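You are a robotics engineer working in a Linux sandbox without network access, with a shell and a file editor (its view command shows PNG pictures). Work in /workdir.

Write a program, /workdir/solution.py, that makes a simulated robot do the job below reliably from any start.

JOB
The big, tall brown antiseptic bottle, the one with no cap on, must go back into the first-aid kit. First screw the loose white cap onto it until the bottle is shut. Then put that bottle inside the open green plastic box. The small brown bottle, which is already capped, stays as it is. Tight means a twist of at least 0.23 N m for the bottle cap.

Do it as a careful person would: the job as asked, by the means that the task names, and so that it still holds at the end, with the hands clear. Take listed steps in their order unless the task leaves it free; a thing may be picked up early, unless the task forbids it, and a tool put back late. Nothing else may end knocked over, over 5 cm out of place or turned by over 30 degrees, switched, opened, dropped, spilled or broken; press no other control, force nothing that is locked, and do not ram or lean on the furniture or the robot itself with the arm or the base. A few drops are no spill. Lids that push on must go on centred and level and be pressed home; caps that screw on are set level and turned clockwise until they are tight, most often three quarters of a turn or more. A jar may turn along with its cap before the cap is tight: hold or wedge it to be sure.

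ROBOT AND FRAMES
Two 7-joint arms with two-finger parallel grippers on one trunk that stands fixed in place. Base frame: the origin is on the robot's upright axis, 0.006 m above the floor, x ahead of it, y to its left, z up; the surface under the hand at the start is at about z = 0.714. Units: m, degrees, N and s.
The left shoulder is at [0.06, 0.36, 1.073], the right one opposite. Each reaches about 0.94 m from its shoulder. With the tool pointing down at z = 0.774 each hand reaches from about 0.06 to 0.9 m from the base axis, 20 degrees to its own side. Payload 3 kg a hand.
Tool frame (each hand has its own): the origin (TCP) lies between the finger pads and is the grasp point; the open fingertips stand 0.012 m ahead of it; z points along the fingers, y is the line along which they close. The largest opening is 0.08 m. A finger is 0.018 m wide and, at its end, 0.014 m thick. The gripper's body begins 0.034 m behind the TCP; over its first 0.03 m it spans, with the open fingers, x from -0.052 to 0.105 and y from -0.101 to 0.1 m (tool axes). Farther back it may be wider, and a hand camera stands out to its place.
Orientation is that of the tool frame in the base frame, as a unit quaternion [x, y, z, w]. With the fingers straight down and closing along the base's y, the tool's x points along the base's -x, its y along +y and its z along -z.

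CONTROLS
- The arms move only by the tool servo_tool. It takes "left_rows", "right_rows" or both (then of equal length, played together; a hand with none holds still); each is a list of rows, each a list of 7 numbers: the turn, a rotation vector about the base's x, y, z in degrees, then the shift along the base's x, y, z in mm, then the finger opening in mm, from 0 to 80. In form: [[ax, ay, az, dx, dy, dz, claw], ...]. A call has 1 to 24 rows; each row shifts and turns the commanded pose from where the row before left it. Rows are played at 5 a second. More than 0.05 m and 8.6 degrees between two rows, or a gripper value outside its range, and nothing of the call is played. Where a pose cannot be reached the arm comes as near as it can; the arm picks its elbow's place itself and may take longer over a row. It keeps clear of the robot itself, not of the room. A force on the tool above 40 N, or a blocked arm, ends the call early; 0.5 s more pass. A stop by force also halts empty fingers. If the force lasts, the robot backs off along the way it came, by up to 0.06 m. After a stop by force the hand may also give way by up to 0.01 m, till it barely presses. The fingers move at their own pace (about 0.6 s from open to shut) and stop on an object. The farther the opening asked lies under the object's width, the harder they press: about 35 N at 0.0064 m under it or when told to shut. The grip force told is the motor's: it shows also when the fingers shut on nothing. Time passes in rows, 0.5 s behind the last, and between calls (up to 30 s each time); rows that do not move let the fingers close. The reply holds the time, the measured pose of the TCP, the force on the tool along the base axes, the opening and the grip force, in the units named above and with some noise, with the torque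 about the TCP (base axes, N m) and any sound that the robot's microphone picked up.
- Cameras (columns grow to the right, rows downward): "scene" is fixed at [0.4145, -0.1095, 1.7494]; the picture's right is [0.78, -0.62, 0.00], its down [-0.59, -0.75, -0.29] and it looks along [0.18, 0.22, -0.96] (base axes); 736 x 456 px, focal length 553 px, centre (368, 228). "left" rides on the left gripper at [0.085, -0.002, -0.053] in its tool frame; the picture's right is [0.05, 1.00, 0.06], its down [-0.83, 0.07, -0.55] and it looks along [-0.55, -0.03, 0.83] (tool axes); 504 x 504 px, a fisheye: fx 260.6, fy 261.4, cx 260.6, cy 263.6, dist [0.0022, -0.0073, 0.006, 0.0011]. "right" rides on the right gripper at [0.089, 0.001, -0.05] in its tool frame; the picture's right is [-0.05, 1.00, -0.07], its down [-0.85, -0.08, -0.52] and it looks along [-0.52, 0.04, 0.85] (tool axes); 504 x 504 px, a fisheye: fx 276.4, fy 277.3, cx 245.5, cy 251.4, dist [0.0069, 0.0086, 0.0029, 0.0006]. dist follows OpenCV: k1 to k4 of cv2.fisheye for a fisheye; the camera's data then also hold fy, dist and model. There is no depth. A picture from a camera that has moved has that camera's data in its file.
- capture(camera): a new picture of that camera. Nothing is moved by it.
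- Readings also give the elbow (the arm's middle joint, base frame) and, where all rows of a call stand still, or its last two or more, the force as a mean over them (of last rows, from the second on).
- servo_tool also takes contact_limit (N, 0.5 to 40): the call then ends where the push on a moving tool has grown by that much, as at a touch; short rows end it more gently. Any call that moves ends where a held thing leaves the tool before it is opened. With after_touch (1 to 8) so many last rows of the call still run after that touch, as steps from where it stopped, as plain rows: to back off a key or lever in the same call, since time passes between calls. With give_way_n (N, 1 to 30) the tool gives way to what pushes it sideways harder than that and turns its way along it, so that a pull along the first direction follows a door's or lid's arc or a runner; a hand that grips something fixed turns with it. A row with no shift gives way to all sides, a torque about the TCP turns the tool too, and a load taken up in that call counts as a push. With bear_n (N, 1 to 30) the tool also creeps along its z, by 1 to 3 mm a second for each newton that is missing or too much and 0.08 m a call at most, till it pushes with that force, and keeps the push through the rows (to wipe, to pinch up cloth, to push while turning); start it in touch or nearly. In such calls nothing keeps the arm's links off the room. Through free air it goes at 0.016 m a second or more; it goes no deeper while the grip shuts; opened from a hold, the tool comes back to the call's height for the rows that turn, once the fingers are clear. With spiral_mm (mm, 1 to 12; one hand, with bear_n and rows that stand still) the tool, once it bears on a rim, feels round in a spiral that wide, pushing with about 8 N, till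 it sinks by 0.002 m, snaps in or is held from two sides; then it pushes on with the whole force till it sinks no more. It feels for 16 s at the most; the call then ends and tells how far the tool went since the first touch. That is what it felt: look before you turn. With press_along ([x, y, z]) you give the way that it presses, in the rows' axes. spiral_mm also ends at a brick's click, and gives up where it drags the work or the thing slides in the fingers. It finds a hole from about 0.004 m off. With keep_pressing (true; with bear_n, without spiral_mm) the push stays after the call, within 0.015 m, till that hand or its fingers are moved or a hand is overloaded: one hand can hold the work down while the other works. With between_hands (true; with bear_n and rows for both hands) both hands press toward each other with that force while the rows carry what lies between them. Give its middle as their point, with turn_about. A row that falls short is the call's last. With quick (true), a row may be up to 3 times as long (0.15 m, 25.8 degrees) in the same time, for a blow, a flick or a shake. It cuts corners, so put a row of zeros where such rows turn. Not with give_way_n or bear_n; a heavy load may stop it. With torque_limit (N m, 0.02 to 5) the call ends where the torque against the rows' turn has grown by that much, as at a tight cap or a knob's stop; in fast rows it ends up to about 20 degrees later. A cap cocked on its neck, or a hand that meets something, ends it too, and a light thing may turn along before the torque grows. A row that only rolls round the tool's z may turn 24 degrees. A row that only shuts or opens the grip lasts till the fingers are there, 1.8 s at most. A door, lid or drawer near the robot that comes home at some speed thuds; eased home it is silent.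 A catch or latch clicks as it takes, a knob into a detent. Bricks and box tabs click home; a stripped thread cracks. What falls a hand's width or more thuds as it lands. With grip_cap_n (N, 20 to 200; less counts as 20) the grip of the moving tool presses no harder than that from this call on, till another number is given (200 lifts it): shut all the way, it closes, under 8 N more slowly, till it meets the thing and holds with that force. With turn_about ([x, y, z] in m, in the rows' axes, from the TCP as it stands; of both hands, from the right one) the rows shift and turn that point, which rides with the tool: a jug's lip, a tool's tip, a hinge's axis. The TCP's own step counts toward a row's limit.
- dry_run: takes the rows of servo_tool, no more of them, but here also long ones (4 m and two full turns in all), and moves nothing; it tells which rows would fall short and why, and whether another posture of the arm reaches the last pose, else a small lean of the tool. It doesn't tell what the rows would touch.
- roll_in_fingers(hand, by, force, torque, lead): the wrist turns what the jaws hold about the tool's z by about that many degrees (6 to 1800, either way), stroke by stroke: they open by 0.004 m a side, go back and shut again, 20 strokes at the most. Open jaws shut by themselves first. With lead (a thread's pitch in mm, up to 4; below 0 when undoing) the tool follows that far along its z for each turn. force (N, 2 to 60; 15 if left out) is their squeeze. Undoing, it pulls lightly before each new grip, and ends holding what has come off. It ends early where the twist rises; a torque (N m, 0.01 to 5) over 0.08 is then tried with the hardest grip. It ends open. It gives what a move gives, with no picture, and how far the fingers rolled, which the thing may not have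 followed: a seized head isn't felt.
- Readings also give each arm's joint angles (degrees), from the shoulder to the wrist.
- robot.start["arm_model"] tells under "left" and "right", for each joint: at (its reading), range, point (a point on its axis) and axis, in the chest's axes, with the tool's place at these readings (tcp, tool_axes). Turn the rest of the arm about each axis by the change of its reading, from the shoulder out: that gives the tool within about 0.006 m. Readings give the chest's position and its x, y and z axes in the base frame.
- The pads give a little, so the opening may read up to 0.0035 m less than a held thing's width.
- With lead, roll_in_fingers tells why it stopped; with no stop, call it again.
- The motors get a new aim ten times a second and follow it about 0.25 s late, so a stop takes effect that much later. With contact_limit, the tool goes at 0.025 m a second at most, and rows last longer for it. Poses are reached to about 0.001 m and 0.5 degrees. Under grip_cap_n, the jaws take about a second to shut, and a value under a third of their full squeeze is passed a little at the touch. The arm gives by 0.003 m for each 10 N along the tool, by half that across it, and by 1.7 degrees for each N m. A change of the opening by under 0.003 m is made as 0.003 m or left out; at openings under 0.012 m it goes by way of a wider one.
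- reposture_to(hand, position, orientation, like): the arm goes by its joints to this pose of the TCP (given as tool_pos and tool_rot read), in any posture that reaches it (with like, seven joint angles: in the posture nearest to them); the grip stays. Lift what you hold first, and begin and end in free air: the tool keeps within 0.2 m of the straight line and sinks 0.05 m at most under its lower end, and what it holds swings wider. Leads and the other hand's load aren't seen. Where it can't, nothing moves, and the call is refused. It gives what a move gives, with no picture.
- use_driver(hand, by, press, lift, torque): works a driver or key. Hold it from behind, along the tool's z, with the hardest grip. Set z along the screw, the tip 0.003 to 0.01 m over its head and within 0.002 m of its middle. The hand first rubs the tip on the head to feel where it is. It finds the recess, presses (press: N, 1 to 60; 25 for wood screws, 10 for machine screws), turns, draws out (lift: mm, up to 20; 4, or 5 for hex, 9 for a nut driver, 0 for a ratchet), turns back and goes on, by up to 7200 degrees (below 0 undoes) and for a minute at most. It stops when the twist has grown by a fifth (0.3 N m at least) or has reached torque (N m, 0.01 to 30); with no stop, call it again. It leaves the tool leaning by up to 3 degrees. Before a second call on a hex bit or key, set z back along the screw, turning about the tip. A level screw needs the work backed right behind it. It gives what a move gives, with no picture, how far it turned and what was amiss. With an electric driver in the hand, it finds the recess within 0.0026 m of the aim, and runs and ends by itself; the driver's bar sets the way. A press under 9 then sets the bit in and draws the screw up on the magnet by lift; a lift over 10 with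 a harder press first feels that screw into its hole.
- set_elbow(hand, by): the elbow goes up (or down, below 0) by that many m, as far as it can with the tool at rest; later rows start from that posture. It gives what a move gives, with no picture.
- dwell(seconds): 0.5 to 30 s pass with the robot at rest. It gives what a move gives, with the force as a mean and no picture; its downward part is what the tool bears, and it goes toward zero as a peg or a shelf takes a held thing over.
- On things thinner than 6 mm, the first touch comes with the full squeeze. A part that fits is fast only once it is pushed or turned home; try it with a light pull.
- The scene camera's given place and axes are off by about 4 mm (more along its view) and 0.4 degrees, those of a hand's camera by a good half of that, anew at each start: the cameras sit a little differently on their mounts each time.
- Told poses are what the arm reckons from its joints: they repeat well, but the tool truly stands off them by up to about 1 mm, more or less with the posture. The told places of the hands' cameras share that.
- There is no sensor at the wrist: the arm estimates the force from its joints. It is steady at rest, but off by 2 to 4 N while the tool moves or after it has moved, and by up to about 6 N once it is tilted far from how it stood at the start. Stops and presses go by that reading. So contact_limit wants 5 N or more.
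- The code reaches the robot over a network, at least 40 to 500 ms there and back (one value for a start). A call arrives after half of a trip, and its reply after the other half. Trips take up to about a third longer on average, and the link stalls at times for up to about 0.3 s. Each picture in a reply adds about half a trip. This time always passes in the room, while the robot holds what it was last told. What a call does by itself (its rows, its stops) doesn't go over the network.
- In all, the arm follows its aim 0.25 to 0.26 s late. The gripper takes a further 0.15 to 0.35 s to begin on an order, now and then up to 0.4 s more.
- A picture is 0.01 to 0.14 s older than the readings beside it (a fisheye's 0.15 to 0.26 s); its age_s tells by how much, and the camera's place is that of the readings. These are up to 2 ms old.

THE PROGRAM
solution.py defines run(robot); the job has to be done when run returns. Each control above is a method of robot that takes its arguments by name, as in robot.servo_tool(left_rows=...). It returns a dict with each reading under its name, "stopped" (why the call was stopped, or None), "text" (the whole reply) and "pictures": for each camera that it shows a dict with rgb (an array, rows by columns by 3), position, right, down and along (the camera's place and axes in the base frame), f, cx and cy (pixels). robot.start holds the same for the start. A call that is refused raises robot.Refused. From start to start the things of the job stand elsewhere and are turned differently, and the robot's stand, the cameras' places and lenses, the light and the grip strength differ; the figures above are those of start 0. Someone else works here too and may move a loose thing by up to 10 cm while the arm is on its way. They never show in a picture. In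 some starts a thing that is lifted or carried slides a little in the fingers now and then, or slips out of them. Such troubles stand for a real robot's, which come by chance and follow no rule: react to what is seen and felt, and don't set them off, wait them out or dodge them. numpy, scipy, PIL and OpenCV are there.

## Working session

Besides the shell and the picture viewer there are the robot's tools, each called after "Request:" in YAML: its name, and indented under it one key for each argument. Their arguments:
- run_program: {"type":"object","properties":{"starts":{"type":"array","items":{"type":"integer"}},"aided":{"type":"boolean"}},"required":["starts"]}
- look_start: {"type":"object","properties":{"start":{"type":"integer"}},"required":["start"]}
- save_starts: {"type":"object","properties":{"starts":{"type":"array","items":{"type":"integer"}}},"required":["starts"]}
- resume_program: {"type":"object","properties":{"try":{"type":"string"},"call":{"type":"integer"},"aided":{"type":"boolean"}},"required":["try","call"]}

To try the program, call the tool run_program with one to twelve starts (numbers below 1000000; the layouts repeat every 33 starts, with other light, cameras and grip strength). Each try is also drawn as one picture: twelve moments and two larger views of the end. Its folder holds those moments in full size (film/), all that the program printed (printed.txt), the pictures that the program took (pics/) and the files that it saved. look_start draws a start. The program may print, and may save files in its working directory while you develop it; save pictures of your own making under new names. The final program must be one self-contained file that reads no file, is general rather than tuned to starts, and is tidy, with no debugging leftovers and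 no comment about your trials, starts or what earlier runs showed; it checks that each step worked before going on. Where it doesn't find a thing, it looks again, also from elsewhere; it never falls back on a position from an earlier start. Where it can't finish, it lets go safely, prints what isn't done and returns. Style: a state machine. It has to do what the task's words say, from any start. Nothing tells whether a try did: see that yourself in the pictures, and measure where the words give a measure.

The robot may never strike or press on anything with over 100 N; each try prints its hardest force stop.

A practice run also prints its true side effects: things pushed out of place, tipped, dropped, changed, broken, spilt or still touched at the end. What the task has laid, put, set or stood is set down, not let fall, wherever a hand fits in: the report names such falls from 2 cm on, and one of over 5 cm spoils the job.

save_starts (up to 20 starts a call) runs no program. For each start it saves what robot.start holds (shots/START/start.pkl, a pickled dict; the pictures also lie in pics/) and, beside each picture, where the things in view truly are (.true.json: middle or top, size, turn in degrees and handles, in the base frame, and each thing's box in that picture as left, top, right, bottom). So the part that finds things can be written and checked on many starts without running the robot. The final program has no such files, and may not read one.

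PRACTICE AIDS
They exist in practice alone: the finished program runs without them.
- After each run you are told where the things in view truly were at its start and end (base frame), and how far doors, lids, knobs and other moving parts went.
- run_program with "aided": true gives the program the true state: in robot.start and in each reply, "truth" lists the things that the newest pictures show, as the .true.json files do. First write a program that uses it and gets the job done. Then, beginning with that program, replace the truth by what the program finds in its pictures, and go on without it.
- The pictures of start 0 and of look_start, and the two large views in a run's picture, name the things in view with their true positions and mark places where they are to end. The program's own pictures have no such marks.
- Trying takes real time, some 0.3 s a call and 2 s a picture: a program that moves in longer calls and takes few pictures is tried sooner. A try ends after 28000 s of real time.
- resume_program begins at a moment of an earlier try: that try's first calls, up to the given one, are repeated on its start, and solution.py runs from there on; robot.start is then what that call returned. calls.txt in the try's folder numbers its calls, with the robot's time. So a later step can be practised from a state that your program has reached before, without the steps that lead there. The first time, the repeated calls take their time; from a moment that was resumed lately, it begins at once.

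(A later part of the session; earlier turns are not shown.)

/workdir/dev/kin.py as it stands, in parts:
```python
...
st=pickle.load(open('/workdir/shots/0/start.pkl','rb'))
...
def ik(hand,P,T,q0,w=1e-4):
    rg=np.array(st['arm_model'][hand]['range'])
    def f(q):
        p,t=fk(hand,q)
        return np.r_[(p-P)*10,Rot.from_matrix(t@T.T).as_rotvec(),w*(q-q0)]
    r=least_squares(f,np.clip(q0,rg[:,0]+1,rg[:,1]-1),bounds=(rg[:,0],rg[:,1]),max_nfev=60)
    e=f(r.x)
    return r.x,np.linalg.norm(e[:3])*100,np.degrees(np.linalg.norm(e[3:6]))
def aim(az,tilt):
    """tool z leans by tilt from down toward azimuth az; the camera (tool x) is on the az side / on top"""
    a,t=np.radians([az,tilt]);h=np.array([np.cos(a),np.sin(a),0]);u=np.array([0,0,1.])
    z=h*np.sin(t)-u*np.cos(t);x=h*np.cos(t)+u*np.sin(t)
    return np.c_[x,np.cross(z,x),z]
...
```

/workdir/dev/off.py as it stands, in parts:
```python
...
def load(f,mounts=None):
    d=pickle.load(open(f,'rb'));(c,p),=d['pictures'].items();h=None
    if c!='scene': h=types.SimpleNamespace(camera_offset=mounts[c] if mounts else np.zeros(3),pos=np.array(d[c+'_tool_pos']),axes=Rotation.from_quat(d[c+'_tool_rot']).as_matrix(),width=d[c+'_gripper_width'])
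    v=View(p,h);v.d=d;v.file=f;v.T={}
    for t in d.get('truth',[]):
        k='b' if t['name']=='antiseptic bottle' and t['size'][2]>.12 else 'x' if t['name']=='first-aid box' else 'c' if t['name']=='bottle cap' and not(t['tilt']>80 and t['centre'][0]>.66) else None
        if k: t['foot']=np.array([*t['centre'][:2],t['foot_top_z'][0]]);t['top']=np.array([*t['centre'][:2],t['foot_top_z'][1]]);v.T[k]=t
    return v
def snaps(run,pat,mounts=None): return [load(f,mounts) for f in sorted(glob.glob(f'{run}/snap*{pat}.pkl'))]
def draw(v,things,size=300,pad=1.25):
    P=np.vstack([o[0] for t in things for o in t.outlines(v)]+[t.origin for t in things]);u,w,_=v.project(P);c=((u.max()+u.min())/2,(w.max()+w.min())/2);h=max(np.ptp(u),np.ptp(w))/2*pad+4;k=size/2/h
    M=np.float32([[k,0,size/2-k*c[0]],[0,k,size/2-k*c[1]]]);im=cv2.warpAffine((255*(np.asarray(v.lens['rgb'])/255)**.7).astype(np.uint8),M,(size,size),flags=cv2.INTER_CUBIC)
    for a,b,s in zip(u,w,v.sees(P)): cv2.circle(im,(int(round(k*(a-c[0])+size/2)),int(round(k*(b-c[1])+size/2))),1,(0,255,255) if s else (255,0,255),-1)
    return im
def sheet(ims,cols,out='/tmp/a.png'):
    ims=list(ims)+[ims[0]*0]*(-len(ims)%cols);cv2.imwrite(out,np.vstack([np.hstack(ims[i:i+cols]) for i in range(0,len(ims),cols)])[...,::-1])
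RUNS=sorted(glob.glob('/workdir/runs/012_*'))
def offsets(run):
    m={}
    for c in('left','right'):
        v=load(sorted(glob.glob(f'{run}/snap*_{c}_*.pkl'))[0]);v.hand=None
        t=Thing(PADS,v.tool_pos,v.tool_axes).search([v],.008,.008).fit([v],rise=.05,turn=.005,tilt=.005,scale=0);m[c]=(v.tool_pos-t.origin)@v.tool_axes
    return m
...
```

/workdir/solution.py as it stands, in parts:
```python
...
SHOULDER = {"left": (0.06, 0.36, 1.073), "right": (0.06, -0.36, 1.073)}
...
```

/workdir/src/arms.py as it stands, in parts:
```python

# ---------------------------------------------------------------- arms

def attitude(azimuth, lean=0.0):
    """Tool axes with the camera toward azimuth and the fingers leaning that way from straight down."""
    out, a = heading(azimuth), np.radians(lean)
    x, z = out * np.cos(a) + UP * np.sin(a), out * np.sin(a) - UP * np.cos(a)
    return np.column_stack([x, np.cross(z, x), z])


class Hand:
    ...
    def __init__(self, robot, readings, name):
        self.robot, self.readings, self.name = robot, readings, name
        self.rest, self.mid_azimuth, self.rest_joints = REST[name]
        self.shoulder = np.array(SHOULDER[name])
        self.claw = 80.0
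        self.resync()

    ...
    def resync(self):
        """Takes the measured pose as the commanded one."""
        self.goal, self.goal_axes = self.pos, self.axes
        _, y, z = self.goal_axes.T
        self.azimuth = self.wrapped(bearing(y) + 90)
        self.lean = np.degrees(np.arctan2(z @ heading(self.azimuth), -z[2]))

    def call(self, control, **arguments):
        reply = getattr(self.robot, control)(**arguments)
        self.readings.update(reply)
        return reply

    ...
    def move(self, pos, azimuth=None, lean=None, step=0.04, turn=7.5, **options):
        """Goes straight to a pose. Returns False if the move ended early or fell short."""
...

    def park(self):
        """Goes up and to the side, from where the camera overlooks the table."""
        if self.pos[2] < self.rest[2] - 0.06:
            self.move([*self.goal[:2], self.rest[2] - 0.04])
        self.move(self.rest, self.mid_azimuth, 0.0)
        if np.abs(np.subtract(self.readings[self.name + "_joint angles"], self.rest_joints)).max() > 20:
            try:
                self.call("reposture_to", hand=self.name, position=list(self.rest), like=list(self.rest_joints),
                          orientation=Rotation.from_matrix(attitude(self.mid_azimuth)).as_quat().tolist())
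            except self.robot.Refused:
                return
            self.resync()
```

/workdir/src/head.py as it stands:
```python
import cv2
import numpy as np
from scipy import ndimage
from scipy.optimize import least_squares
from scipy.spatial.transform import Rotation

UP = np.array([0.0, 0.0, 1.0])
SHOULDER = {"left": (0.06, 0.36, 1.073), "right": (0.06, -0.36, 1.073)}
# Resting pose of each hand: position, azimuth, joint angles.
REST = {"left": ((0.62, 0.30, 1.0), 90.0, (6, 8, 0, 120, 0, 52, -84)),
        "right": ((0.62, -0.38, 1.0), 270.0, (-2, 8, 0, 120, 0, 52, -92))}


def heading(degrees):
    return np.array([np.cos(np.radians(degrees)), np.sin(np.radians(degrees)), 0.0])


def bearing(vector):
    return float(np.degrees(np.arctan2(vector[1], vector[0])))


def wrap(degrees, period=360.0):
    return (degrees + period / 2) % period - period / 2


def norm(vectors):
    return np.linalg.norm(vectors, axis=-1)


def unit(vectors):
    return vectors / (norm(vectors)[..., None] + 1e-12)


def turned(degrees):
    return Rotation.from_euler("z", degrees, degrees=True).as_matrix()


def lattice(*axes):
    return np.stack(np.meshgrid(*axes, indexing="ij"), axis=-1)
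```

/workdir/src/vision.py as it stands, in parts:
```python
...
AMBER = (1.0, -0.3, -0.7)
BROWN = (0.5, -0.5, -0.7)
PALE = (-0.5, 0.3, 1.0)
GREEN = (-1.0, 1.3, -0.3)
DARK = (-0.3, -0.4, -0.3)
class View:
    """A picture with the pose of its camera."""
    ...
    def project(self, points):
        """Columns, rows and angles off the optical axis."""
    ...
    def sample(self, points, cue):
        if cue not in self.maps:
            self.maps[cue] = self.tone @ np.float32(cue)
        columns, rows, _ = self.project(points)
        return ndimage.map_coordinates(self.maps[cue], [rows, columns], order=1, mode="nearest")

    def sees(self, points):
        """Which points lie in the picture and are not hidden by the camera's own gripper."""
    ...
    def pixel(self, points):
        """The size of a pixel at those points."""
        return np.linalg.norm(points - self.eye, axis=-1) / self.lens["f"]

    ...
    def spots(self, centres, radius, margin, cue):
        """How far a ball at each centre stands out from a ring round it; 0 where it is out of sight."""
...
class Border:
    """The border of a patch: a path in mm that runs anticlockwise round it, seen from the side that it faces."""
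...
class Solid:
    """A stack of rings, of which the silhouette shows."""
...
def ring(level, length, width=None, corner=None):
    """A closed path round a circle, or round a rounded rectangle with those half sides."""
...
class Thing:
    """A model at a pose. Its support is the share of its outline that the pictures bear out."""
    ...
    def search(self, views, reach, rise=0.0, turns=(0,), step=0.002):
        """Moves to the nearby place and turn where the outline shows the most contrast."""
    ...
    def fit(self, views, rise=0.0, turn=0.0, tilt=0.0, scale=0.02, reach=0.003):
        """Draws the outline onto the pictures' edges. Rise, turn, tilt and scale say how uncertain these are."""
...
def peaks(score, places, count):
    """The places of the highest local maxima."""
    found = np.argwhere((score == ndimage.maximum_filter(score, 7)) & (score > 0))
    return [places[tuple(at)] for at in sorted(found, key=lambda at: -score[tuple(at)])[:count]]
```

View /tmp/a.png

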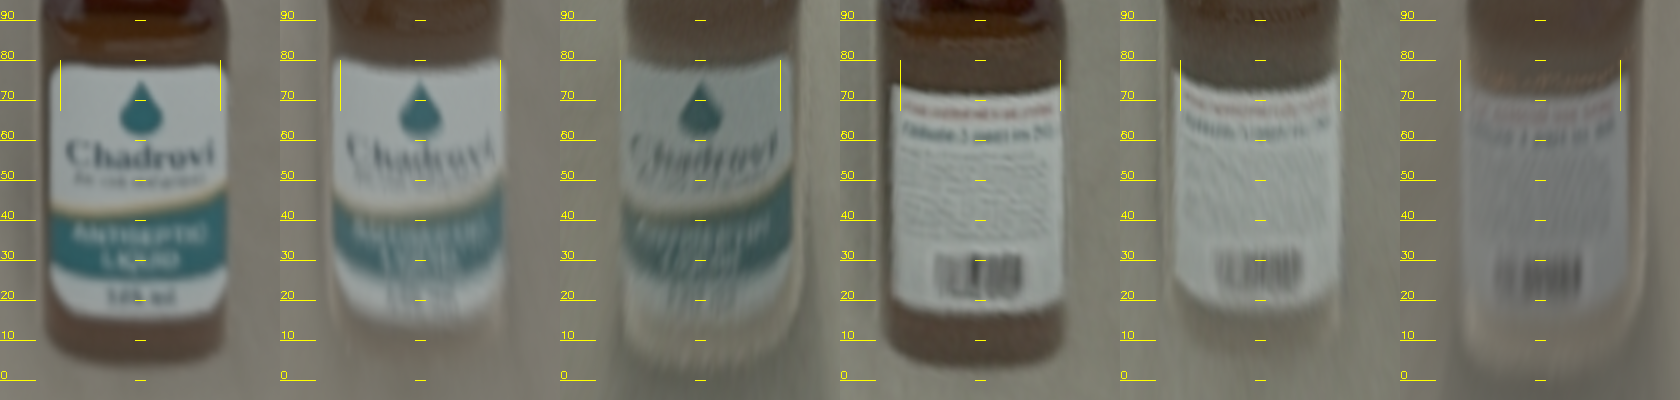

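```bash
cd /workdir; cat > src/things.py <<'E'


# ---------------------------------------------------------------- things

BOTTLE_HEIGHT, CAPPED_HEIGHT, CAP_HEIGHT, BOX_HEIGHT = 0.1315, 0.1365, 0.0205, 0.074


def label(side, half_width, bottom, top):
    """The sides and the top of a label that bends round one of the bottle's wide faces."""
    corners = [(-1, bottom)] + [(share, top) for share in np.linspace(-1, 1, 9)] + [(1, bottom)]
    path = [(side * share * half_width, side * (15.5 - 3 * abs(share) ** 3), level) for share, level in corners]
    return Border(PALE, path, np.array([0, side, 0]))


PAD = np.array([(9.2, 42.5, 8.7), (9.2, 48.5, 8.7), (9.2, 48.5, -5.2), (-9.2, 48.5, -5.2), (-9.2, 42.5, -5.2)])
PADS = [Border(DARK, PAD[::-1]), Border(DARK, PAD * [1, -1, 1])]
LABELS = [label(-1, 22.3, 45, 78), label(1, 21.3, 40, 71.5)]
MOUTH = [Border(AMBER, ring(0, 8.1), UP)]
CAP_TOP = [Border(PALE, ring(0, 11.5), UP)]
BOTTLE = [Border(AMBER, ring(BOTTLE_HEIGHT * 1000, 8.1), UP), *LABELS]
CAPPED = [Border(PALE, ring(CAPPED_HEIGHT * 1000, 11.5), UP), *LABELS]
BOX = [Solid(GREEN, [(0, 105, 60, 20), (66, 114, 68, 25), (70, 118.5, 72.5, 28), (74, 118.5, 72.5, 28)])]


def table_grid(table, step):
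    return lattice(np.arange(0.15, 1.05, step), np.arange(-0.55, 0.55, step), [table])[:, :, 0]


def find_bottles(views, table, model):
    """Likely places of the standing bottle, the best first."""
    places = table_grid(table, 0.006)
    score = sum(np.clip(view.spots(places + UP * level, radius, margin, BROWN), -0.1, 0.5)
                for view in views for level, radius, margin in ((0.095, 0.014, 0.02), (0.115, 0.008, 0.014)))
    found = [Thing(model, place).search(views, 0.009, 0.012, range(0, 360, 20), 0.003) for place in peaks(score, places, 4)]
    return sorted(found, key=lambda thing: -thing.contrast), score


def find_caps(views, table):
    """Likely places of the cap's top, the best first."""
    places = table_grid(table + CAP_HEIGHT, 0.004)
    score = sum(np.clip(ndimage.maximum_filter(view.spots(places, 0.0115, 0.006, PALE), 3), -0.1, 0.3) for view in views)
    found = [Thing(CAP_TOP, place).search(views, 0.009, 0.009, step=0.003) for place in peaks(ndimage.gaussian_filter(score, 1), places, 8)]
    return sorted(found, key=lambda thing: -thing.contrast), score


def find_boxes(views, table):
    places = table_grid(table, 0.015)
    score = sum(np.clip(view.sample(places + shift, GREEN) - np.median(view.sample(places, GREEN)), 0, 0.4) * view.sees(places + shift)
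                for view in views for shift in lattice([-0.05, 0, 0.05], [-0.05, 0, 0.05], [0.04]).reshape(-1, 3))
    found = [Thing(BOX, place).search(views, 0.056, 0, range(-90, 90, 10), 0.008) for place in peaks(score, places, 2)]
    return sorted(found, key=lambda thing: -thing.contrast), score
E
cat >> dev/off.py <<'E'
import json
def start_views(s):
    d=pickle.load(open(f'/workdir/shots/{s}/start.pkl','rb'));V=[];T={}
    for c,p in d['pictures'].items():
        h=None
        if c!='scene':
            h=types.SimpleNamespace(camera_offset=np.zeros(3),pos=np.array(d[c+'_tool_pos']),axes=Rotation.from_quat(d[c+'_tool_rot']).as_matrix(),width=.08);v=View(p)
            h.camera_offset=(h.pos-Thing(PADS,h.pos,h.axes).search([v],.008,.008).fit([v],rise=.05,scale=0).origin)@h.axes
        V.append(View(p,h))
    for f in glob.glob(f'/workdir/shots/{s}/pics/*.true.json'):
        J=json.load(open(f));J=J if isinstance(J,list) else J.get('things',J)
        for t in J:
            k='b' if t['name']=='antiseptic bottle' and t['size'][2]>.12 else 'x' if t['name']=='first-aid box' else 'c' if t['name']=='bottle cap' and t['tilt']<45 else None
            if k: t['foot']=np.array([*t['centre'][:2],t['foot_top_z'][0]]);t['top']=np.array([*t['centre'][:2],t['foot_top_z'][1]]);T[k]=t
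    return V,T
def surveys(starts=range(33)):
    for run in RUNS:
        V=snaps(run,'survey',offsets(run));T={}
        for v in V: T.update(v.T)
        yield run[-3:],V,T
    for s in starts: yield (s,*start_views(s))
E
cat > /tmp/t7.py <<'E'
exec(open('/workdir/dev/off.py').read())
np.set_printoptions(precision=0)
for s,V,T in surveys():
    t0=time.time();o=f'{s}'
    for k,(F,S),key in(('b',find_bottles(V,.72,BOTTLE),'foot'),('c',find_caps(V,.72),'top'),('x',find_boxes(V,.72),'foot')):
        if k not in T: o+=f' | {k} unseen';continue
        good=[norm((f.origin-T[k][key])[:2])<.02 for f in F];i=good.index(True) if any(good) else None
        o+=f" | {k} #{i} "+(f"{F[i].contrast:.1f} {(F[i].origin-T[k][key])*1000} "+(f"{wrap(F[i].yaw-T[k]['yaw']-90*(k=='x'),180):.0f}" if k!='c' else '') if i is not None else '')+f" vs {max([f.contrast for f,g in zip(F,good) if not g],default=0):.1f}"
    print(o,f'{time.time()-t0:.1f}s')
E
python3 /tmp/t7.py
```

```text
100 | b #0 6.4 [-1. -2. -3.] 1 vs 2.1 | c #0 4.5 [ 0.  0. -4.]  vs 3.6 | x #0 5.3 [-5.  3.  3.] -7 vs 0.7 1.1s
114 | b #0 5.6 [-2. -3. -1.] 15 vs 3.2 | c #0 5.5 [-2. -5. -2.]  vs 3.7 | x #0 6.0 [ -5. -11.   8.] 5 vs 0.0 1.2s
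116 | b #0 5.9 [ 2. -3. -4.] 9 vs 1.9 | c #0 4.3 [-2. -3. -5.]  vs 3.0 | x #0 4.5 [ 3. -1. -7.] -2 vs 0.0 1.2s
129 | b #None  vs 3.2 | c #0 6.5 [-1.  1. -2.]  vs 4.7 | x #0 5.7 [  5.  -3. -10.] -3 vs 5.0 1.1s
151 | b #0 4.3 [2. 9. 5.] -9 vs 2.5 | c #0 6.8 [ 1.  1. -2.]  vs 3.9 | x #0 4.3 [3. 8. 5.] -4 vs 0.0 1.1s
159 | b #0 5.8 [ 1. -1. -1.] 2 vs 3.0 | c #0 4.6 [-2.  1. -2.]  vs 3.1 | x #0 5.4 [-0.  0.  5.] 5 vs 4.0 1.1s
205 | b #0 4.1 [-2.  5. -6.] -4 vs 2.4 | c #0 6.3 [-2. -1. -4.]  vs 3.4 | x #0 6.4 [-6. -4.  0.] -3 vs 1.7 1.1s
317 | b #0 3.7 [ 3.  5. -9.] 3 vs 2.9 | c #0 5.1 [ 6. -2. -4.]  vs 4.7 | x #0 6.9 [ 5. -6. -9.] -4 vs 0.0 1.1s
423 | b #0 4.1 [ 1. -7. -1.] 2 vs 2.7 | c #0 4.4 [-2. -1. -2.]  vs 3.0 | x #0 4.8 [-6.  1.  5.] 5 vs 0.0 1.1s
555 | b #0 5.6 [ 1.  5. -1.] 2 vs 2.1 | c #0 5.4 [ 2.  1. -2.]  vs 3.0 | x #0 5.4 [1. 0. 5.] 5 vs 3.1 1.1s
0 | b #0 5.8 [ 3. -4. -3.] 0 vs 2.9 | c #0 5.6 [ 3. -1. -1.]  vs 3.7 | x #0 5.8 [ 3. -4.  6.] -1 vs 3.3 1.2s
1 | b #0 6.1 [ 2. -2. -3.] 1 vs 2.1 | c #0 5.4 [-1.  0. -1.]  vs 3.8 | x #0 6.4 [-4.  3.  3.] 3 vs 2.7 1.0s
2 | b #0 5.2 [ 1.  1. -3.] 7 vs 3.5 | c #1 4.4 [ 2.  0. -1.]  vs 4.5 | x #None  vs 4.2 1.1s
3 | b #0 9.3 [ 0. -3.  0.] 1 vs 3.6 | c #0 6.3 [ 0. -2. -1.]  vs 4.5 | x #None  vs 4.9 1.0s
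4 | b #0 5.7 [-3. -1.  0.] -6 vs 2.8 | c #0 4.8 [ 0.  1. -1.]  vs 4.5 | x #0 5.2 [  4. -11.   9.] -6 vs 0.0 1.0s
5 | b #0 4.9 [-2. -3. -2.] -8 vs 3.1 | c #0 6.7 [-1.  0. -3.]  vs 4.4 | x #0 5.3 [-5. -2.  4.] -3 vs 3.6 1.0s
6 | b #0 3.4 [-1.  3.  3.] -12 vs 2.4 | c #0 6.3 [ 0.  2. -1.]  vs 4.0 | x #None  vs 4.2 0.9s
7 | b #0 4.0 [-5. -1. 12.] -4 vs 3.3 | c #0 5.1 [ 0. -1. -1.]  vs 4.7 | x #None  vs 4.8 1.0s
8 | b #0 4.2 [ 1. -2.  1.] 1 vs 3.2 | c #0 4.9 [ 1. -3.  0.]  vs 4.7 | x #0 4.9 [ 2. -4.  7.] 3 vs 3.3 1.0s
9 | b #1 3.4 [ 3. -7.  7.] 1 vs 3.8 | c #0 6.8 [ 0.  0. -3.]  vs 4.7 | x #0 6.5 [-7.  1.  1.] 5 vs 0.0 1.1s
10 | b #0 4.3 [-1. -2.  4.] 4 vs 3.7 | c #0 6.2 [0. 0. 0.]  vs 5.1 | x #0 5.9 [ 3. -6. -8.] -5 vs 0.0 1.1s
11 | b #None  vs 3.5 | c #0 5.6 [-2. -3.  1.]  vs 4.4 | x #0 4.6 [-6. 10.  5.] 9 vs 4.2 1.1s
12 | b #None  vs 3.2 | c #0 4.0 [ 1. -2. -3.]  vs 3.6 | x #0 6.3 [-11.  -7.   1.] 7 vs 2.0 1.0s
13 | b #0 3.5 [  7.   0. -12.] 17 vs 2.1 | c #0 5.3 [-3. -2. -1.]  vs 3.8 | x #0 7.9 [ 1.  0. -9.] 3 vs 4.5 1.0s
14 | b #0 4.3 [ 0.  6. -4.] -16 vs 3.4 | c #0 6.3 [-1. -3. -2.]  vs 4.7 | x #0 4.3 [11. -1. -1.] -6 vs 1.9 1.2s
15 | b #0 6.0 [-2. -3. -4.] -5 vs 2.6 | c #0 5.2 [-3. 12. 16.]  vs 4.7 | x #0 4.7 [-11. -11.   8.] 5 vs 1.6 1.0s
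16 | b #0 4.5 [ 0. -1.  0.] -7 vs 2.6 | c #0 6.8 [ 1.  1. -1.]  vs 4.8 | x #0 6.9 [-2. -6.  9.] 2 vs 4.8 1.0s
17 | b #0 6.7 [ 2.  3. -4.] 9 vs 1.8 | c #0 6.5 [-1.  1. -2.]  vs 4.1 | x #0 6.9 [ 3.  0. -7.] -2 vs 0.0 1.1s
18 | b #0 6.7 [ 0.  1. -2.] 3 vs 2.9 | c #0 5.2 [ 2. -5. -9.]  vs 3.5 | x #0 5.4 [ 1. -4. -5.] 2 vs 0.0 1.0s
19 | b #0 6.5 [-1. -3. -1.] -9 vs 3.2 | c #0 4.8 [ 0.  1. -2.]  vs 4.5 | x #0 5.5 [-1.  2.  5.] -4 vs 1.5 1.1s
20 | b #None  vs 3.1 | c #0 4.4 [ 1.  0. -1.]  vs 3.8 | x #None  vs 4.1 1.1s
21 | b #0 6.6 [ 2. -3. -1.] 3 vs 3.0 | c #0 4.6 [ 2. -1. -2.]  vs 4.2 | x #0 4.0 [16.  0.  2.] -7 vs 1.7 1.1s
22 | b #0 6.0 [ 5. -8.  4.] 8 vs 3.0 | c #0 5.8 [ 4. -5. -3.]  vs 4.2 | x #0 7.1 [ 3. -4. -8.] -1 vs 0.0 1.1s
23 | b #0 3.8 [  0. -13. -15.] 16 vs 2.0 | c #0 6.0 [ 2.  1. -1.]  vs 4.3 | x #None  vs 4.0 1.0s
24 | b #0 4.1 [-11. -14.  -4.] 6 vs 3.5 | c #0 5.1 [ 0. -1.  1.]  vs 4.7 | x #0 5.8 [-1. -6. -7.] -1 vs 0.0 1.0s
25 | b #0 6.6 [-1.  1.  0.] 9 vs 2.8 | c #0 4.6 [ 0. -1. -1.]  vs 3.6 | x #0 5.1 [-1.  0.  6.] -5 vs 0.0 1.2s
26 | b #2 2.7 [ 1.  6. -4.] -11 vs 3.3 | c #0 6.7 [ 1.  1. -2.]  vs 4.7 | x #0 5.9 [-11.   2.   8.] -4 vs 0.0 1.1s
27 | b #0 6.5 [-2. -1. -1.] 2 vs 2.8 | c #0 4.4 [-10.  -7.  10.]  vs 3.6 | x #0 4.3 [-6.  1.  5.] 5 vs 1.4 1.0s
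28 | b #0 4.0 [ 7.  2. -3.] -5 vs 3.7 | c #0 6.2 [2. 0. 2.]  vs 4.2 | x #0 6.2 [-3. -4.  6.] 3 vs 1.8 1.1s
29 | b #0 5.0 [-3.  0.  0.] 7 vs 3.4 | c #0 4.7 [-2.  1. -1.]  vs 4.3 | x #0 7.1 [-5.  1. -9.] 2 vs 0.0 1.0s
30 | b #None  vs 3.4 | c #0 4.7 [ 0. -2. -2.]  vs 4.1 | x #0 7.9 [ -1.  -3. -10.] -3 vs 1.8 1.2s
31 | b #1 2.9 [ 5. 18.  9.] 7 vs 3.0 | c #1 4.8 [-1.  0. -1.]  vs 5.0 | x #0 6.7 [-5. -4.  0.] -2 vs 4.8 1.1s
32 | b #None  vs 2.9 | c #0 4.2 [-2.  0.  0.]  vs 3.3 | x #0 6.3 [ 5.  1. -8.] -2 vs 0.0 1.2s
```

```bash
cd /workdir; cat > /tmp/t8.py <<'E'
exec(open('/workdir/dev/off.py').read())
ims=[]
for s,V,T in surveys([11,12,20,26,30,31,32,9]):
    if s not in('129','317',11,12,20,26,30,31,32,9): continue
    b=Thing(BOTTLE,T['b']['foot'],turned(T['b']['yaw']));full=Thing([Solid(BROWN,[(0,30,30,30),(132,30,30,30)])],b.origin)
    P=b.origin[None]
    print(s,[[round(float(v.spots(P+UP*l,r,m,BROWN)[0]),2) for l,r,m in((.095,.014,.02),(.115,.008,.014))]+[round(float(v.spots(P+UP*.1315,.008,.006,AMBER)[0]),2)] for v in V],round(Thing(BOTTLE,b.origin).search(V,.009,.012,range(0,360,20),.003).contrast,1))
    for v in V:
        u,w,_=v.project(b.origin+UP*.07);h=int(.09/v.pixel(b.origin+UP*.09));im=cv2.getRectSubPix(np.asarray(v.lens['rgb'],np.uint8),(2*h,2*h),(float(np.clip(u,0,v.tone.shape[1]-1)),float(np.clip(w,0,v.tone.shape[0]-1))));ims.append(cv2.resize(im,(240,240),interpolation=cv2.INTER_CUBIC))
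sheet(ims,6)
E
python3 /tmp/t8.py
```

```text
129 [[0.24, 0.01, -0.07], [0.22, 0.23, 0.02], [-0.0, -0.0, -0.0]] 3.2
317 [[0.22, 0.04, -0.06], [-0.38, -0.19, -0.07], [-0.31, -0.51, -0.13]] 3.4
11 [[0.31, 0.11, -0.06], [0.21, -0.07, 0.88], [-0.0, -0.0, 0.0]] 5.1
12 [[-0.18, -0.39, -0.03], [0.43, 0.43, 0.64], [-0.0, -0.0, -0.0]] 3.4
20 [[0.19, 0.01, -0.08], [0.0, 0.0, 0.0], [-0.0, 0.0, 0.0]] 2.6
26 [[0.14, -0.17, -0.05], [0.14, 0.07, 0.9], [0.0, 0.0, 0.0]] 3.5
30 [[0.43, -0.21, -0.17], [-0.0, -0.0, -0.0], [-0.0, -0.0, -0.0]] 4.1
31 [[0.3, 0.27, -0.04], [0.0, -0.0, 0.0], [0.68, 0.0, -0.0]] 3.3
32 [[-0.03, -0.46, -0.09], [0.0, -0.0, -0.0], [-0.0, 0.0, -0.0]] 3.3
9 [[0.29, -0.03, -0.06], [0.57, 0.03, 0.83], [0.0, -0.0, 0.0]] 5.4
```

View /tmp/a.png

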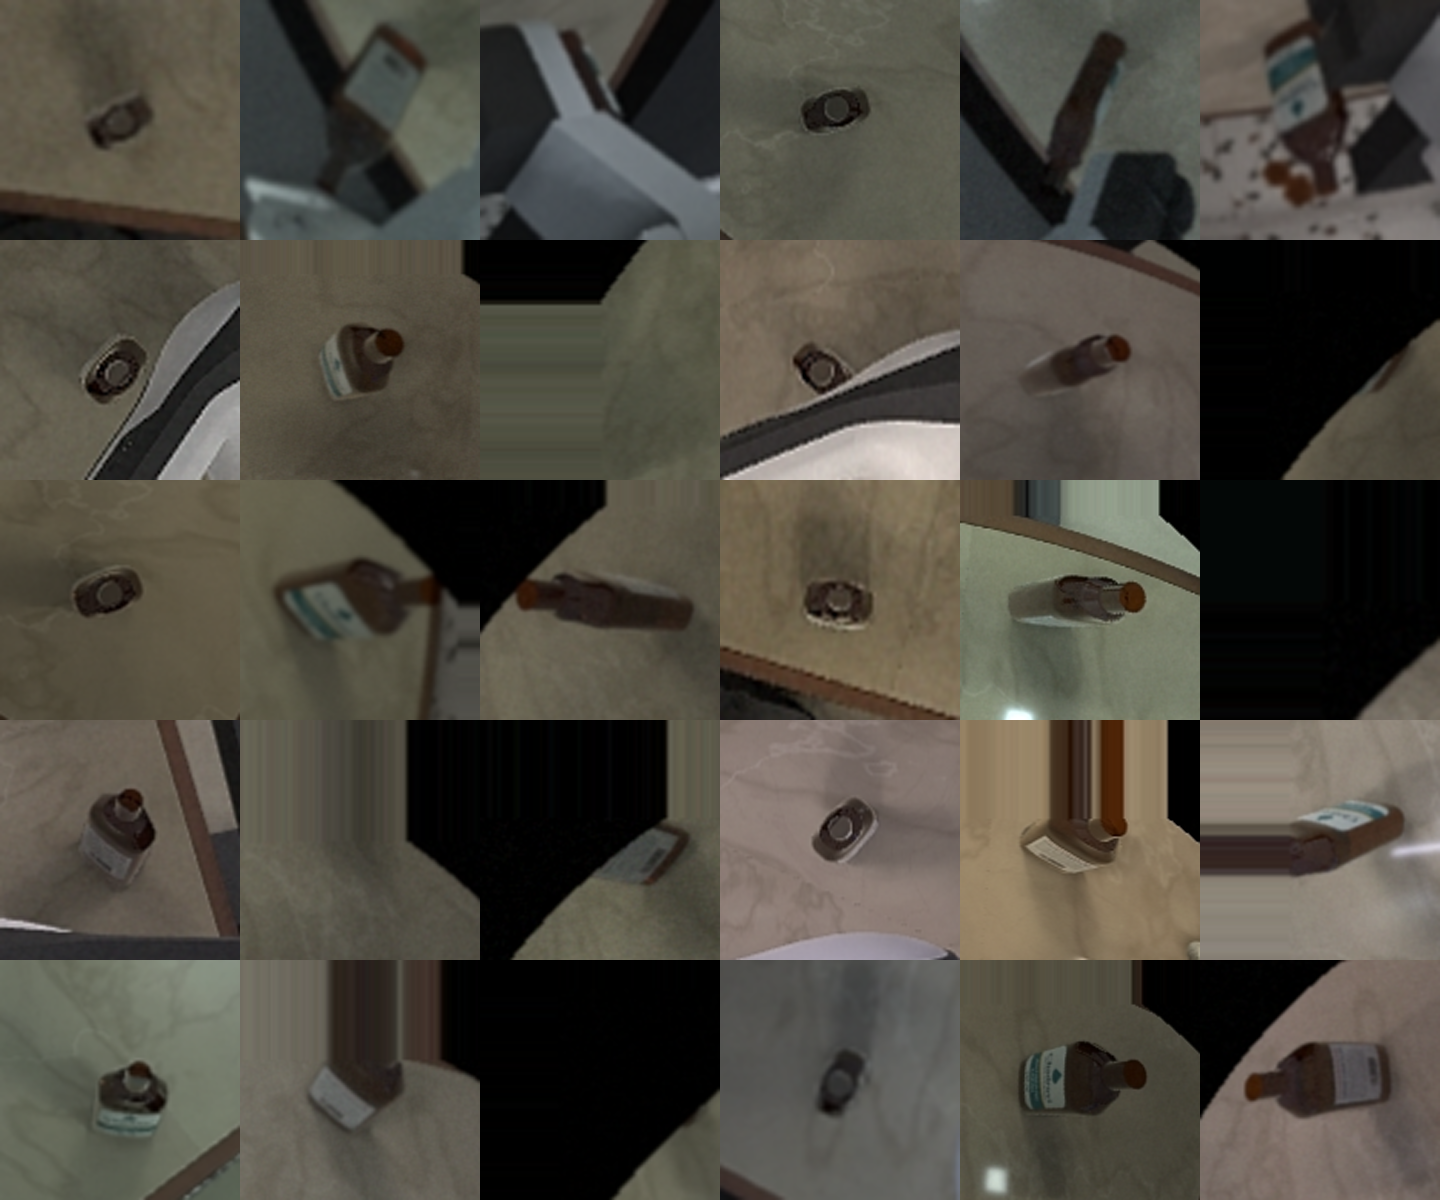

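```bash
cd /workdir; cat > /tmp/t9.py <<'E'
exec(open('/workdir/dev/off.py').read())
ims=[];rng=np.random.default_rng(0)
def clutter(view, places):
    tones=np.stack([view.sample(places,cue) for cue in (AMBER,GREEN,DARK)])
    tint=norm(np.stack([t-np.median(t) for t in tones[:2]],-1))
    rough=norm(np.stack([ndimage.gaussian_gradient_magnitude(t,1) for t in tones],-1))
    return tint,rough
for run in RUNS:
    V=snaps(run,'_box',offsets(run));T=V[0].T.get('x') or snaps(run,'scene_survey')[0].T['x']
    b=Thing(BOX,T['foot']+[*rng.uniform(-.02,.02,2),0]).search(V[:1],.03,0,range(-20,21,5),.005).fit(V[:1],turn=.2,reach=.008)
    print(run[-3:],(b.origin-T['foot'])*1000,round(wrap(b.yaw-T['yaw']-90,180),1),round(b.support,2),round(b.scale,3),round(b.contrast,1))
    if len(ims)<15:
        g=lattice(np.arange(-.1,.1,.002),np.arange(-.06,.061,.002),[.003])[:,:,0];P=b.origin+g@b.axes.T;u,w,_=V[0].project(P)
        im=cv2.remap(np.asarray(V[0].lens['rgb'],np.uint8),u.astype('f'),w.astype('f'),cv2.INTER_LINEAR);t,r=clutter(V[0],P);gr=V[0].sample(P,GREEN);gr=np.percentile(gr,70)-gr
        f=lambda a:np.repeat(np.clip(a*255,0,255).astype(np.uint8)[...,None],3,2)
        ims+=[draw(V[0],[b],pad=1.05),cv2.resize(np.hstack([im,f(gr*2)]),(300,300)),cv2.resize(np.hstack([f(t*2),f(r*8)]),(300,300))]
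sheet(ims[:12],6)
E
python3 /tmp/t9.py; for s in 100 114 151 317 423 555; do grep -h "|" runs/012_start$s/printed.txt | cut -c1-150; done
```

```text
100 [-0.2  0.4  0. ] -0.2 0.77 0.982 3.2
114 [-0.1  1.8  0. ] 0.2 0.9 0.984 3.0
116 [0.7 3.2 0. ] 0.2 0.85 0.983 2.8
129 [0.2 0.3 0. ] 0.1 0.85 0.984 3.1
151 [-0.6 -2.3  0. ] 0.3 0.88 0.988 3.2
159 [ 0.3 -0.   0. ] -0.5 0.81 0.985 3.3
205 [ 0.2 -0.3  0. ] -0.6 0.85 0.982 2.8
317 [ 1.5 -1.5  0. ] -0.6 0.81 0.988 2.8
423 [0.6 1.1 0. ] 0.1 0.88 0.985 3.3
555 [-2.3  1.8  0. ] -0.9 0.79 0.978 3.0
-0.04 0.0 | -0.21 0.01 | 0.18 0.0 | 0.19 -0.06 | -0.1 0.05 | 0.83 0.74 | grip 0.023
0.08 0.16 | 0.02 -0.06 | 0.01 0.06 | 0.12 0.12 | 0.11 0.09 | 0.72 0.66 | grip 0.0228
0.03 -0.06 | -0.14 0.18 | 0.18 0.04 | -0.03 0.09 | 0.09 0.16 | 0.77 0.61 | grip 0.0231
0.11 -0.12 | -0.07 -0.1 | 0.08 0.01 | 0.04 -0.12 | -0.17 0.03 | 0.79 0.76 | grip 0.0227
0.07 0.04 | -0.04 0.02 | 0.03 -0.01 | -0.07 -0.07 | -0.22 -0.12 | 0.66 0.66 | grip 0.0231
-0.09 -0.17 | 0.04 -0.11 | -0.07 -0.01 | 0.12 0.14 | 0.3 0.26 | 0.32 0.53 | 0.96 0.67 | grip 0.0227
```

View /tmp/a.png

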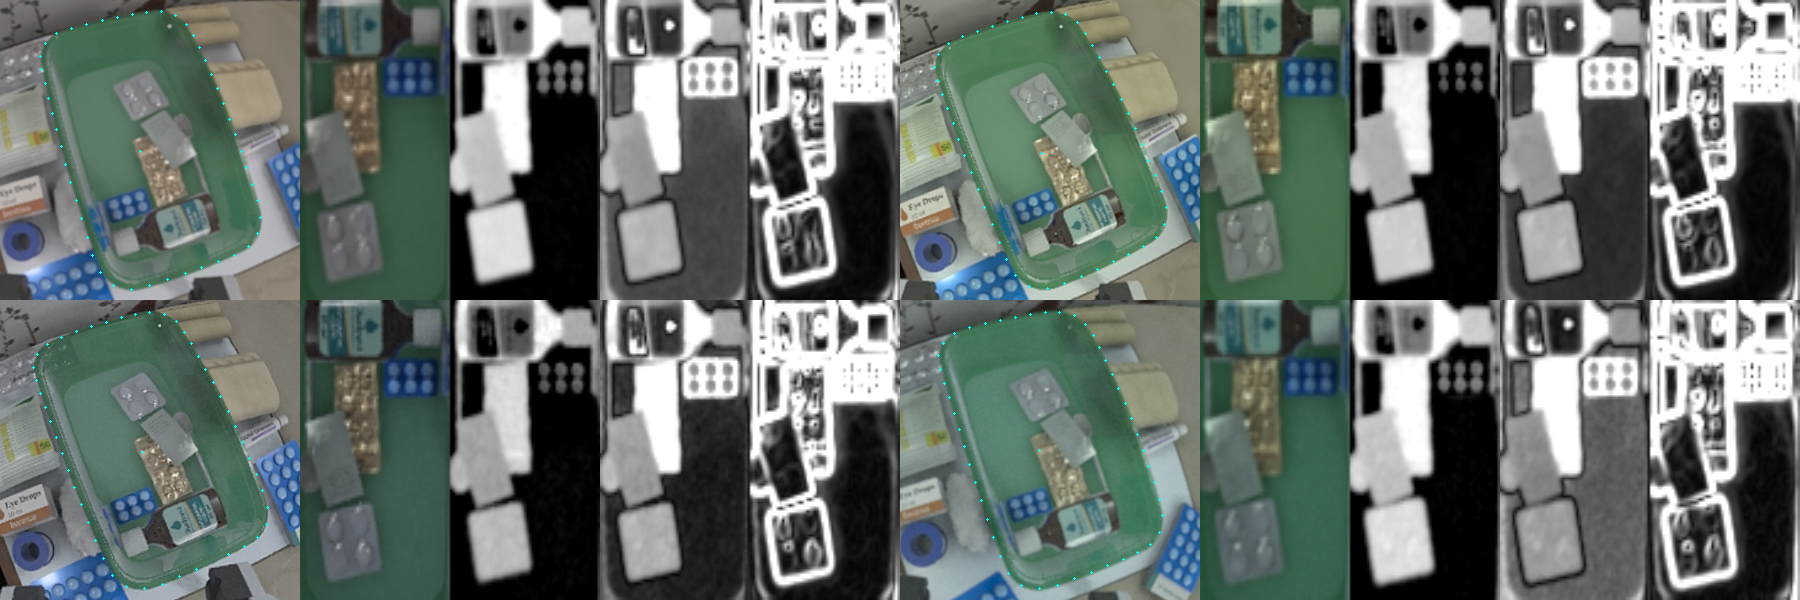

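```bash
cd /workdir; cat dev/kin.py | head -50; grep -h "dry_r" runs/*/log.txt | head -3 | cut -c1-400; python3 - <<'E'
import pickle,numpy as np
P=np.array([[*pickle.load(open(f'/workdir/shots/{s}/start.pkl','rb'))['left_tool_pos'],*pickle.load(open(f'/workdir/shots/{s}/start.pkl','rb'))['right_tool_pos']] for s in range(33)])
print(P.min(0),P.max(0))
E
sed -n '1,6p' runs/012_start100/log.txt | cut -c1-200; tail -32 runs/012_start100/log.txt | grep -v capture| cut -c1-230
```

```text
import numpy as np,pickle
from scipy.spatial.transform import Rotation as Rot
from scipy.optimize import least_squares
st=pickle.load(open('/workdir/shots/0/start.pkl','rb'))
CH=np.array(st['chest position'])
def fk(hand,q,full=False):
    m=st['arm_model'][hand]
    R=np.eye(3);t=np.zeros(3);pts=[]
    for i in range(7):
        p=np.array(m['point'][i]);a=np.array(m['axis'][i]);a/=np.linalg.norm(a)
        pts.append(R@p+t+CH)
        r=Rot.from_rotvec(a*np.radians(q[i]-m['at'][i])).as_matrix()
        t=t+R@(p-r@p);R=R@r
    P=R@np.array(m['tcp'])+t+CH; T=R@np.array(m['tool_axes']).T
    return (P,T,np.array(pts)) if full else (P,T)
def ik(hand,P,T,q0,w=1e-4):
    rg=np.array(st['arm_model'][hand]['range'])
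    def f(q):
        p,t=fk(hand,q)
        return np.r_[(p-P)*10,Rot.from_matrix(t@T.T).as_rotvec(),w*(q-q0)]
    r=least_squares(f,np.clip(q0,rg[:,0]+1,rg[:,1]-1),bounds=(rg[:,0],rg[:,1]),max_nfev=60)
    e=f(r.x)
    return r.x,np.linalg.norm(e[:3])*100,np.degrees(np.linalg.norm(e[3:6]))
def aim(az,tilt):
    """tool z leans by tilt from down toward azimuth az; the camera (tool x) is on the az side / on top"""
    a,t=np.radians([az,tilt]);h=np.array([np.cos(a),np.sin(a),0]);u=np.array([0,0,1.])
    z=h*np.sin(t)-u*np.cos(t);x=h*np.cos(t)+u*np.sin(t)
    return np.c_[x,np.cross(z,x),z]
if __name__=='__main__':
    np.set_printoptions(precision=3,suppress=True,linewidth=200)
    rng=np.random.default_rng(0)
    for az in (60,90,120):
        print('az',az)
        for k in range(8):
            q0=np.array([0,20,0,110,0,60,0.])+rng.normal(0,1,7)*[20,10,20,10,80,30,100]
            q,e,a=ik('right',np.array([.45,-.05,.76]),aim(az,80),q0)
            if e<1 and a<1: print(q.round(),fk('right',q,True)[2][[3,4]].ravel())
    for tilt in (30,40,45,50,55,60):
        q,e,a=ik('left',np.array([.898,.027,.845]),aim(-21.6,tilt),np.array([20,70,0,50,0,20,-180.]))
        print(tilt,q.round(),e,a)
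[ 0.4449  0.1042  1.0037  0.398  -0.3617  1.0054] [ 0.6496  0.44    1.1078  0.6631 -0.0276  1.1199]
1 3.1 servo l {} [0.6203, 0.2997, 1.0005] F [0.0, 0.6, -0.7] Tz -0.01 -0.04 w 0.08 0.0 q [4, 7, 2, 120, 0, 52, -83] 
2 6.2 servo r {} [0.6196, -0.3804, 0.9996] F [0.0, -0.3, 0.3] Tz 0.04 -0.02 w 0.08 0.0 q [5, 6, -7, 121, 1, 52, -93] 
3 capture 1 scene survey [('ant', [0.613, 0.268, 0.783], -161.0, 0), ('bot', [0.555, 0.194, 0.727], -91.0, 0)]
4 capture 2 left survey [('ant', [0.613, 0.268, 0.783], -161.0, 0), ('bot', [0.555, 0.194, 0.727], -91.0, 0)]
5 capture 3 right survey [('ant', [0.613, 0.268, 0.783], -161.0, 0), ('bot', [0.555, 0.194, 0.727], -91.0, 0)]
6 9.0 servo l {} [0.6128, 0.268, 0.9469] F [1.1, 0.7, 1.1] Tz -0.05 -0.04 w 0.08 0.0 q [7, 11, 1, 123, 0, 45, -55] 
105 170.1 servo r {} [0.4486, -0.1628, 0.9615] F [-1.2, -0.1, -0.7] Tz -0.13 -0.12 w 0.08 0.0 q [8, -5, 0, 151, 78, 60, -141] 
106 173.2 servo r {} [0.6179, -0.3787, 1.0017] F [0.8, -0.8, 1.1] Tz -0.06 -0.06 w 0.08 0.1 q [1, 6, -3, 121, 0, 52, -93] 
107 177.0 servo l {} [0.7427, 0.232, 0.9175] F [0.7, 0.1, 0.5] Tz -0.17 -0.02 w 0.0605 0.1 q [-7, 31, 10, 110, -70, -2, -120] 
109 178.9 servo l {} [0.8016, 0.2222, 0.8573] F [-0.3, 1.1, 1.1] Tz -0.1 -0.04 w 0.0605 0.1 q [-6, 46, 12, 95, -67, 0, -125] 
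111 180.7 servo l {} [0.7431, 0.2339, 0.9367] F [1.1, 1.8, 0.8] Tz -0.07 -0.06 w 0.0605 0.0 q [-12, 29, 16, 112, -65, 0, -126] 
112 184.0 servo l {} [0.4425, -0.106, 0.9524] F [1.2, 2.3, 1.3] Tz -0.17 -0.21 w 0.0605 0.1 q [44, 33, 19, 90, -37, 89, -33] 
114 185.6 servo l {} [0.4426, -0.1059, 0.8731] F [0.5, 0.2, 2.0] Tz -0.22 -0.12 w 0.0605 0.2 q [45, 40, 17, 90, -39, 83, -29] 
116 187.6 servo l {} [0.4502, -0.0812, 0.8425] F [0.7, 0.5, 0.6] Tz -0.03 -0.16 w 0.0605 0.0 q [43, 40, 16, 95, -40, 78, -28] 
117 189.0 servo l {'grip_ca': 200} [0.45, -0.0813, 0.8422] F [0.9, 0.5, 1.0] Tz -0.07 -0.13 w 0.0334 0.1 q [43, 40, 16, 95, -40, 78, -28] 
118 190.8 servo l {'grip_ca': 20} [0.45, -0.0814, 0.8422] F [0.9, 0.3, 0.8] Tz -0.08 -0.14 w 0.023 17.8 q [43, 40, 16, 95, -40, 78, -28] 
119 192.3 servo l {'grip_ca': 200} [0.45, -0.0814, 0.8422] F [0.9, 0.3, 1.0] Tz -0.07 -0.14 w 0.023 42.4 q [43, 40, 16, 95, -40, 78, -28] 
121 194.5 servo l {} [0.4505, -0.0808, 0.9369] F [1.0, 1.2, -1.6] Tz -0.08 -0.01 w 0.023 42.9 q [42, 31, 18, 95, -37, 85, -33] 
123 200.5 servo l {} [0.8255, 0.2021, 0.9377] F [-0.4, 1.0, 0.5] Tz -0.1 -0.13 w 0.023 43.4 q [-9, 42, 21, 93, -55, 11, -135] 
124 201.5 servo l {} [0.8416, 0.2135, 0.9374] F [-0.4, 0.1, -0.4] Tz -0.02 -0.06 w 0.023 42.3 q [-14, 45, 26, 90, -52, 12, -144] 
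126 203.8 servo l {} [0.8416, 0.2141, 0.8623] F [-0.3, 1.0, 0.4] Tz -0.12 -0.03 w 0.023 42.2 q [-8, 52, 17, 86, -58, 6, -137] 
128 206.9 servo l {'contact': 6} [0.8413, 0.2144, 0.8452] F [-0.4, 1.9, 1.6] Tz -0.03 -0.08 w 0.023 43.5 q [-7, 54, 15, 85, -59, 4, -135] ["stopped in row 9 (left hand): the force on the tool changed by as much as was asked; the c
129 208.3 servo l {'grip_ca': 200} [0.8419, 0.2153, 0.8452] F [-0.2, 1.5, 1.0] Tz -0.09 -0.08 w 0.0499 0.1 q [-7, 54, 16, 85, -59, 4, -135] 
130 209.9 servo l {} [0.803, 0.2225, 0.8907] F [1.7, 2.1, 0.3] Tz -0.18 -0.01 w 0.0499 0.1 q [-7, 42, 14, 97, -61, 2, -130] 
132 212.1 servo l {} [0.7047, 0.2398, 0.9705] F [0.0, 1.2, 1.2] Tz -0.19 0.0 w 0.0499 0.1 q [-13, 20, 17, 121, -61, 0, -129] 
133 215.8 servo l {} [0.62, 0.3011, 0.9996] F [0.4, 0.2, 1.6] Tz -0.09 0.05 w 0.0499 0.0 q [-13, 7, 20, 120, -3, 52, -81] 
134 217.4 repos l {} [0.6201, 0.2994, 1.0002] F [0.0, 0.7, 2.0] Tz -0.1 0.1 w 0.0499 0.0 q [4, 7, 1, 120, 0, 52, -83] 
```

```bash
cd /workdir; python3 - <<'E'
import sys;sys.path.insert(0,'dev')
from kin import *
for p in((.56,.30,1.12),(.45,.2,1.1),(.68,.25,1.1)):
    print(ik('left',np.array(p),aim(90,0),np.array([4,0,0,120,0,52,-84.]))[0].round(),ik('right',np.array([p[0],-p[1]-.06,p[2]]),aim(270,0),np.array([0,0,0,120,0,52,-92.]))[0].round())
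print(st['arm_model']['left']['range'])
for W in((.45,-.08),(.45,-.25),(.4,-.25),(.52,-.25),(.52,-.05),(.4,-.05)):
    q,e,a=ik('right',np.array([W[0],W[1]-.075,.833]),aim(270,-60),np.array([9,23,8,140,94,54,-163.]));q2=ik('right',np.array([W[0],W[1]-.014,.79]),aim(270,-60),q);print(W,q.round(),round(e,1),q2[0].round(),round(q2[1],1))
E
cat > src/head.py <<'E'
"""Screws the loose cap onto the tall antiseptic bottle and stands the bottle in the first-aid box.

The bottle is stood on a clear patch of the table, where the right hand holds it while the left hand seats the
cap and turns it tight. The left hand then carries it to a bare part of the box's floor. The steps are the states
of a state machine (class Job); each one checks its outcome and names the state that follows.
"""
from collections import Counter

import cv2
import numpy as np
from scipy import ndimage
from scipy.spatial.transform import Rotation

UP = np.array([0.0, 0.0, 1.0])


def heading(degrees):
    return np.array([np.cos(np.radians(degrees)), np.sin(np.radians(degrees)), 0.0])


def bearing(vector):
    return float(np.degrees(np.arctan2(vector[1], vector[0])))


def wrap(degrees, period=360.0):
    return (degrees + period / 2) % period - period / 2


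def norm(vectors):
    return np.linalg.norm(vectors, axis=-1)


def unit(vectors):
    return vectors / (norm(vectors)[..., None] + 1e-12)


def turned(degrees):
    return Rotation.from_euler("z", degrees, degrees=True).as_matrix()


def lattice(*axes):
    return np.stack(np.meshgrid(*axes, indexing="ij"), axis=-1)
E
python3 - <<'E'
s=open('/workdir/src/arms.py').read()
s=s.replace('''# ---------------------------------------------------------------- arms

''','''# ---------------------------------------------------------------- arms

# Resting pose of each hand: position, azimuth, joint angles.
REST = {"left": ((0.56, 0.30, 1.12), 90.0, (4, -8, 2, 120, 0, 68, -83)),
        "right": ((0.56, -0.36, 1.12), 270.0, (0, -8, 0, 120, 0, 68, -90))}


''')
s=s.replace('''        self.shoulder = np.array(SHOULDER[name])
        self.claw = 80.0
''','''        self.camera_offset = np.zeros(3)
        self.claw = 80.0
''')
s=s.replace("np.linalg.norm(","norm(")
a=s.index("    def park(self):")
s=s[:a]+'''    def travel(self, pos, azimuth, lean=0.0, over=0.0):
        """Goes to a pose by way of a level stretch that is no lower than either end, nor than over."""
        height = max(over, pos[2], self.goal[2])
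        if norm((pos - self.goal)[:2]) > 0.08:
            if self.goal[2] < over - 0.01 and not self.move([*self.goal[:2], height]):
                return False
            if pos[2] < over - 0.01 and not self.move([*pos[:2], over], azimuth, lean):
                return False
        return self.move(pos, azimuth, lean)

    def park(self):
        """Goes up and to the side, from where the camera overlooks the table."""
        self.travel(np.array(self.rest), self.mid_azimuth, over=self.rest[2] - 0.16)
        if np.abs(np.subtract(self.readings[self.name + "_joint angles"], self.rest_joints)).max() > 20:
            try:
                self.call("reposture_to", hand=self.name, position=list(self.rest), like=list(self.rest_joints),
                          orientation=Rotation.from_matrix(attitude(self.mid_azimuth)).as_quat().tolist())
            except self.robot.Refused:
                return
            self.resync()
'''
s=s.replace('''        """Goes to a pose by way of a level stretch that is no lower than either end, nor than over."""
        height = max(over, pos[2], self.goal[2])
''','''        """Goes to a pose; a longer way is covered no lower than over."""
''').replace("self.move([*self.goal[:2], height])","self.move([*self.goal[:2], over])")
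open('/workdir/src/arms.py','w').write(s)
E
```

```text
[  5.  -9.   1. 122.   0.  67. -83.] [ -0. -10.   0. 123.   0.  67. -90.]
[ 12. -24.  10. 138.   4.  65. -71.] [  6. -27.   8. 141.   4.  65. -79.]
[  8.  13.   2.  97.  -1.  70. -80.] [  3.  12.   2.  99.  -0.  69. -85.]
[[-164.0, 164.0], [-99.0, 99.0], [-164.0, 164.0], [6.0, 174.0], [-164.0, 164.0], [-33.0, 179.0], [-209.0, 119.0]]
(0.45, -0.08) [   6.   17.    5.  145.   89.   57. -160.] 0.0 [  10.   27.    9.  139.   99.   53. -165.] 0.0
(0.45, -0.25) [  -6.   18.   -9.  143.   67.   69. -162.] 0.0 [  -2.   25.   -4.  143.   78.   64. -166.] 0.0
(0.4, -0.25) [  -7.   14.  -10.  151.   67.   68. -165.] 0.0 [  -3.   21.   -4.  150.   79.   63. -171.] 0.0
(0.52, -0.25) [  -6.   25.   -8.  131.   68.   71. -156.] 0.0 [  -2.   31.   -4.  131.   76.   65. -160.] 0.0
(0.52, -0.05) [   7.   25.    5.  133.   88.   56. -153.] 0.0 [  12.   33.    9.  127.   95.   51. -157.] 0.0
(0.4, -0.05) [   9.   14.    9.  152.   98.   55. -164.] 0.0 [  14.   24.   12.  145.  108.   51. -169.] 0.0
```

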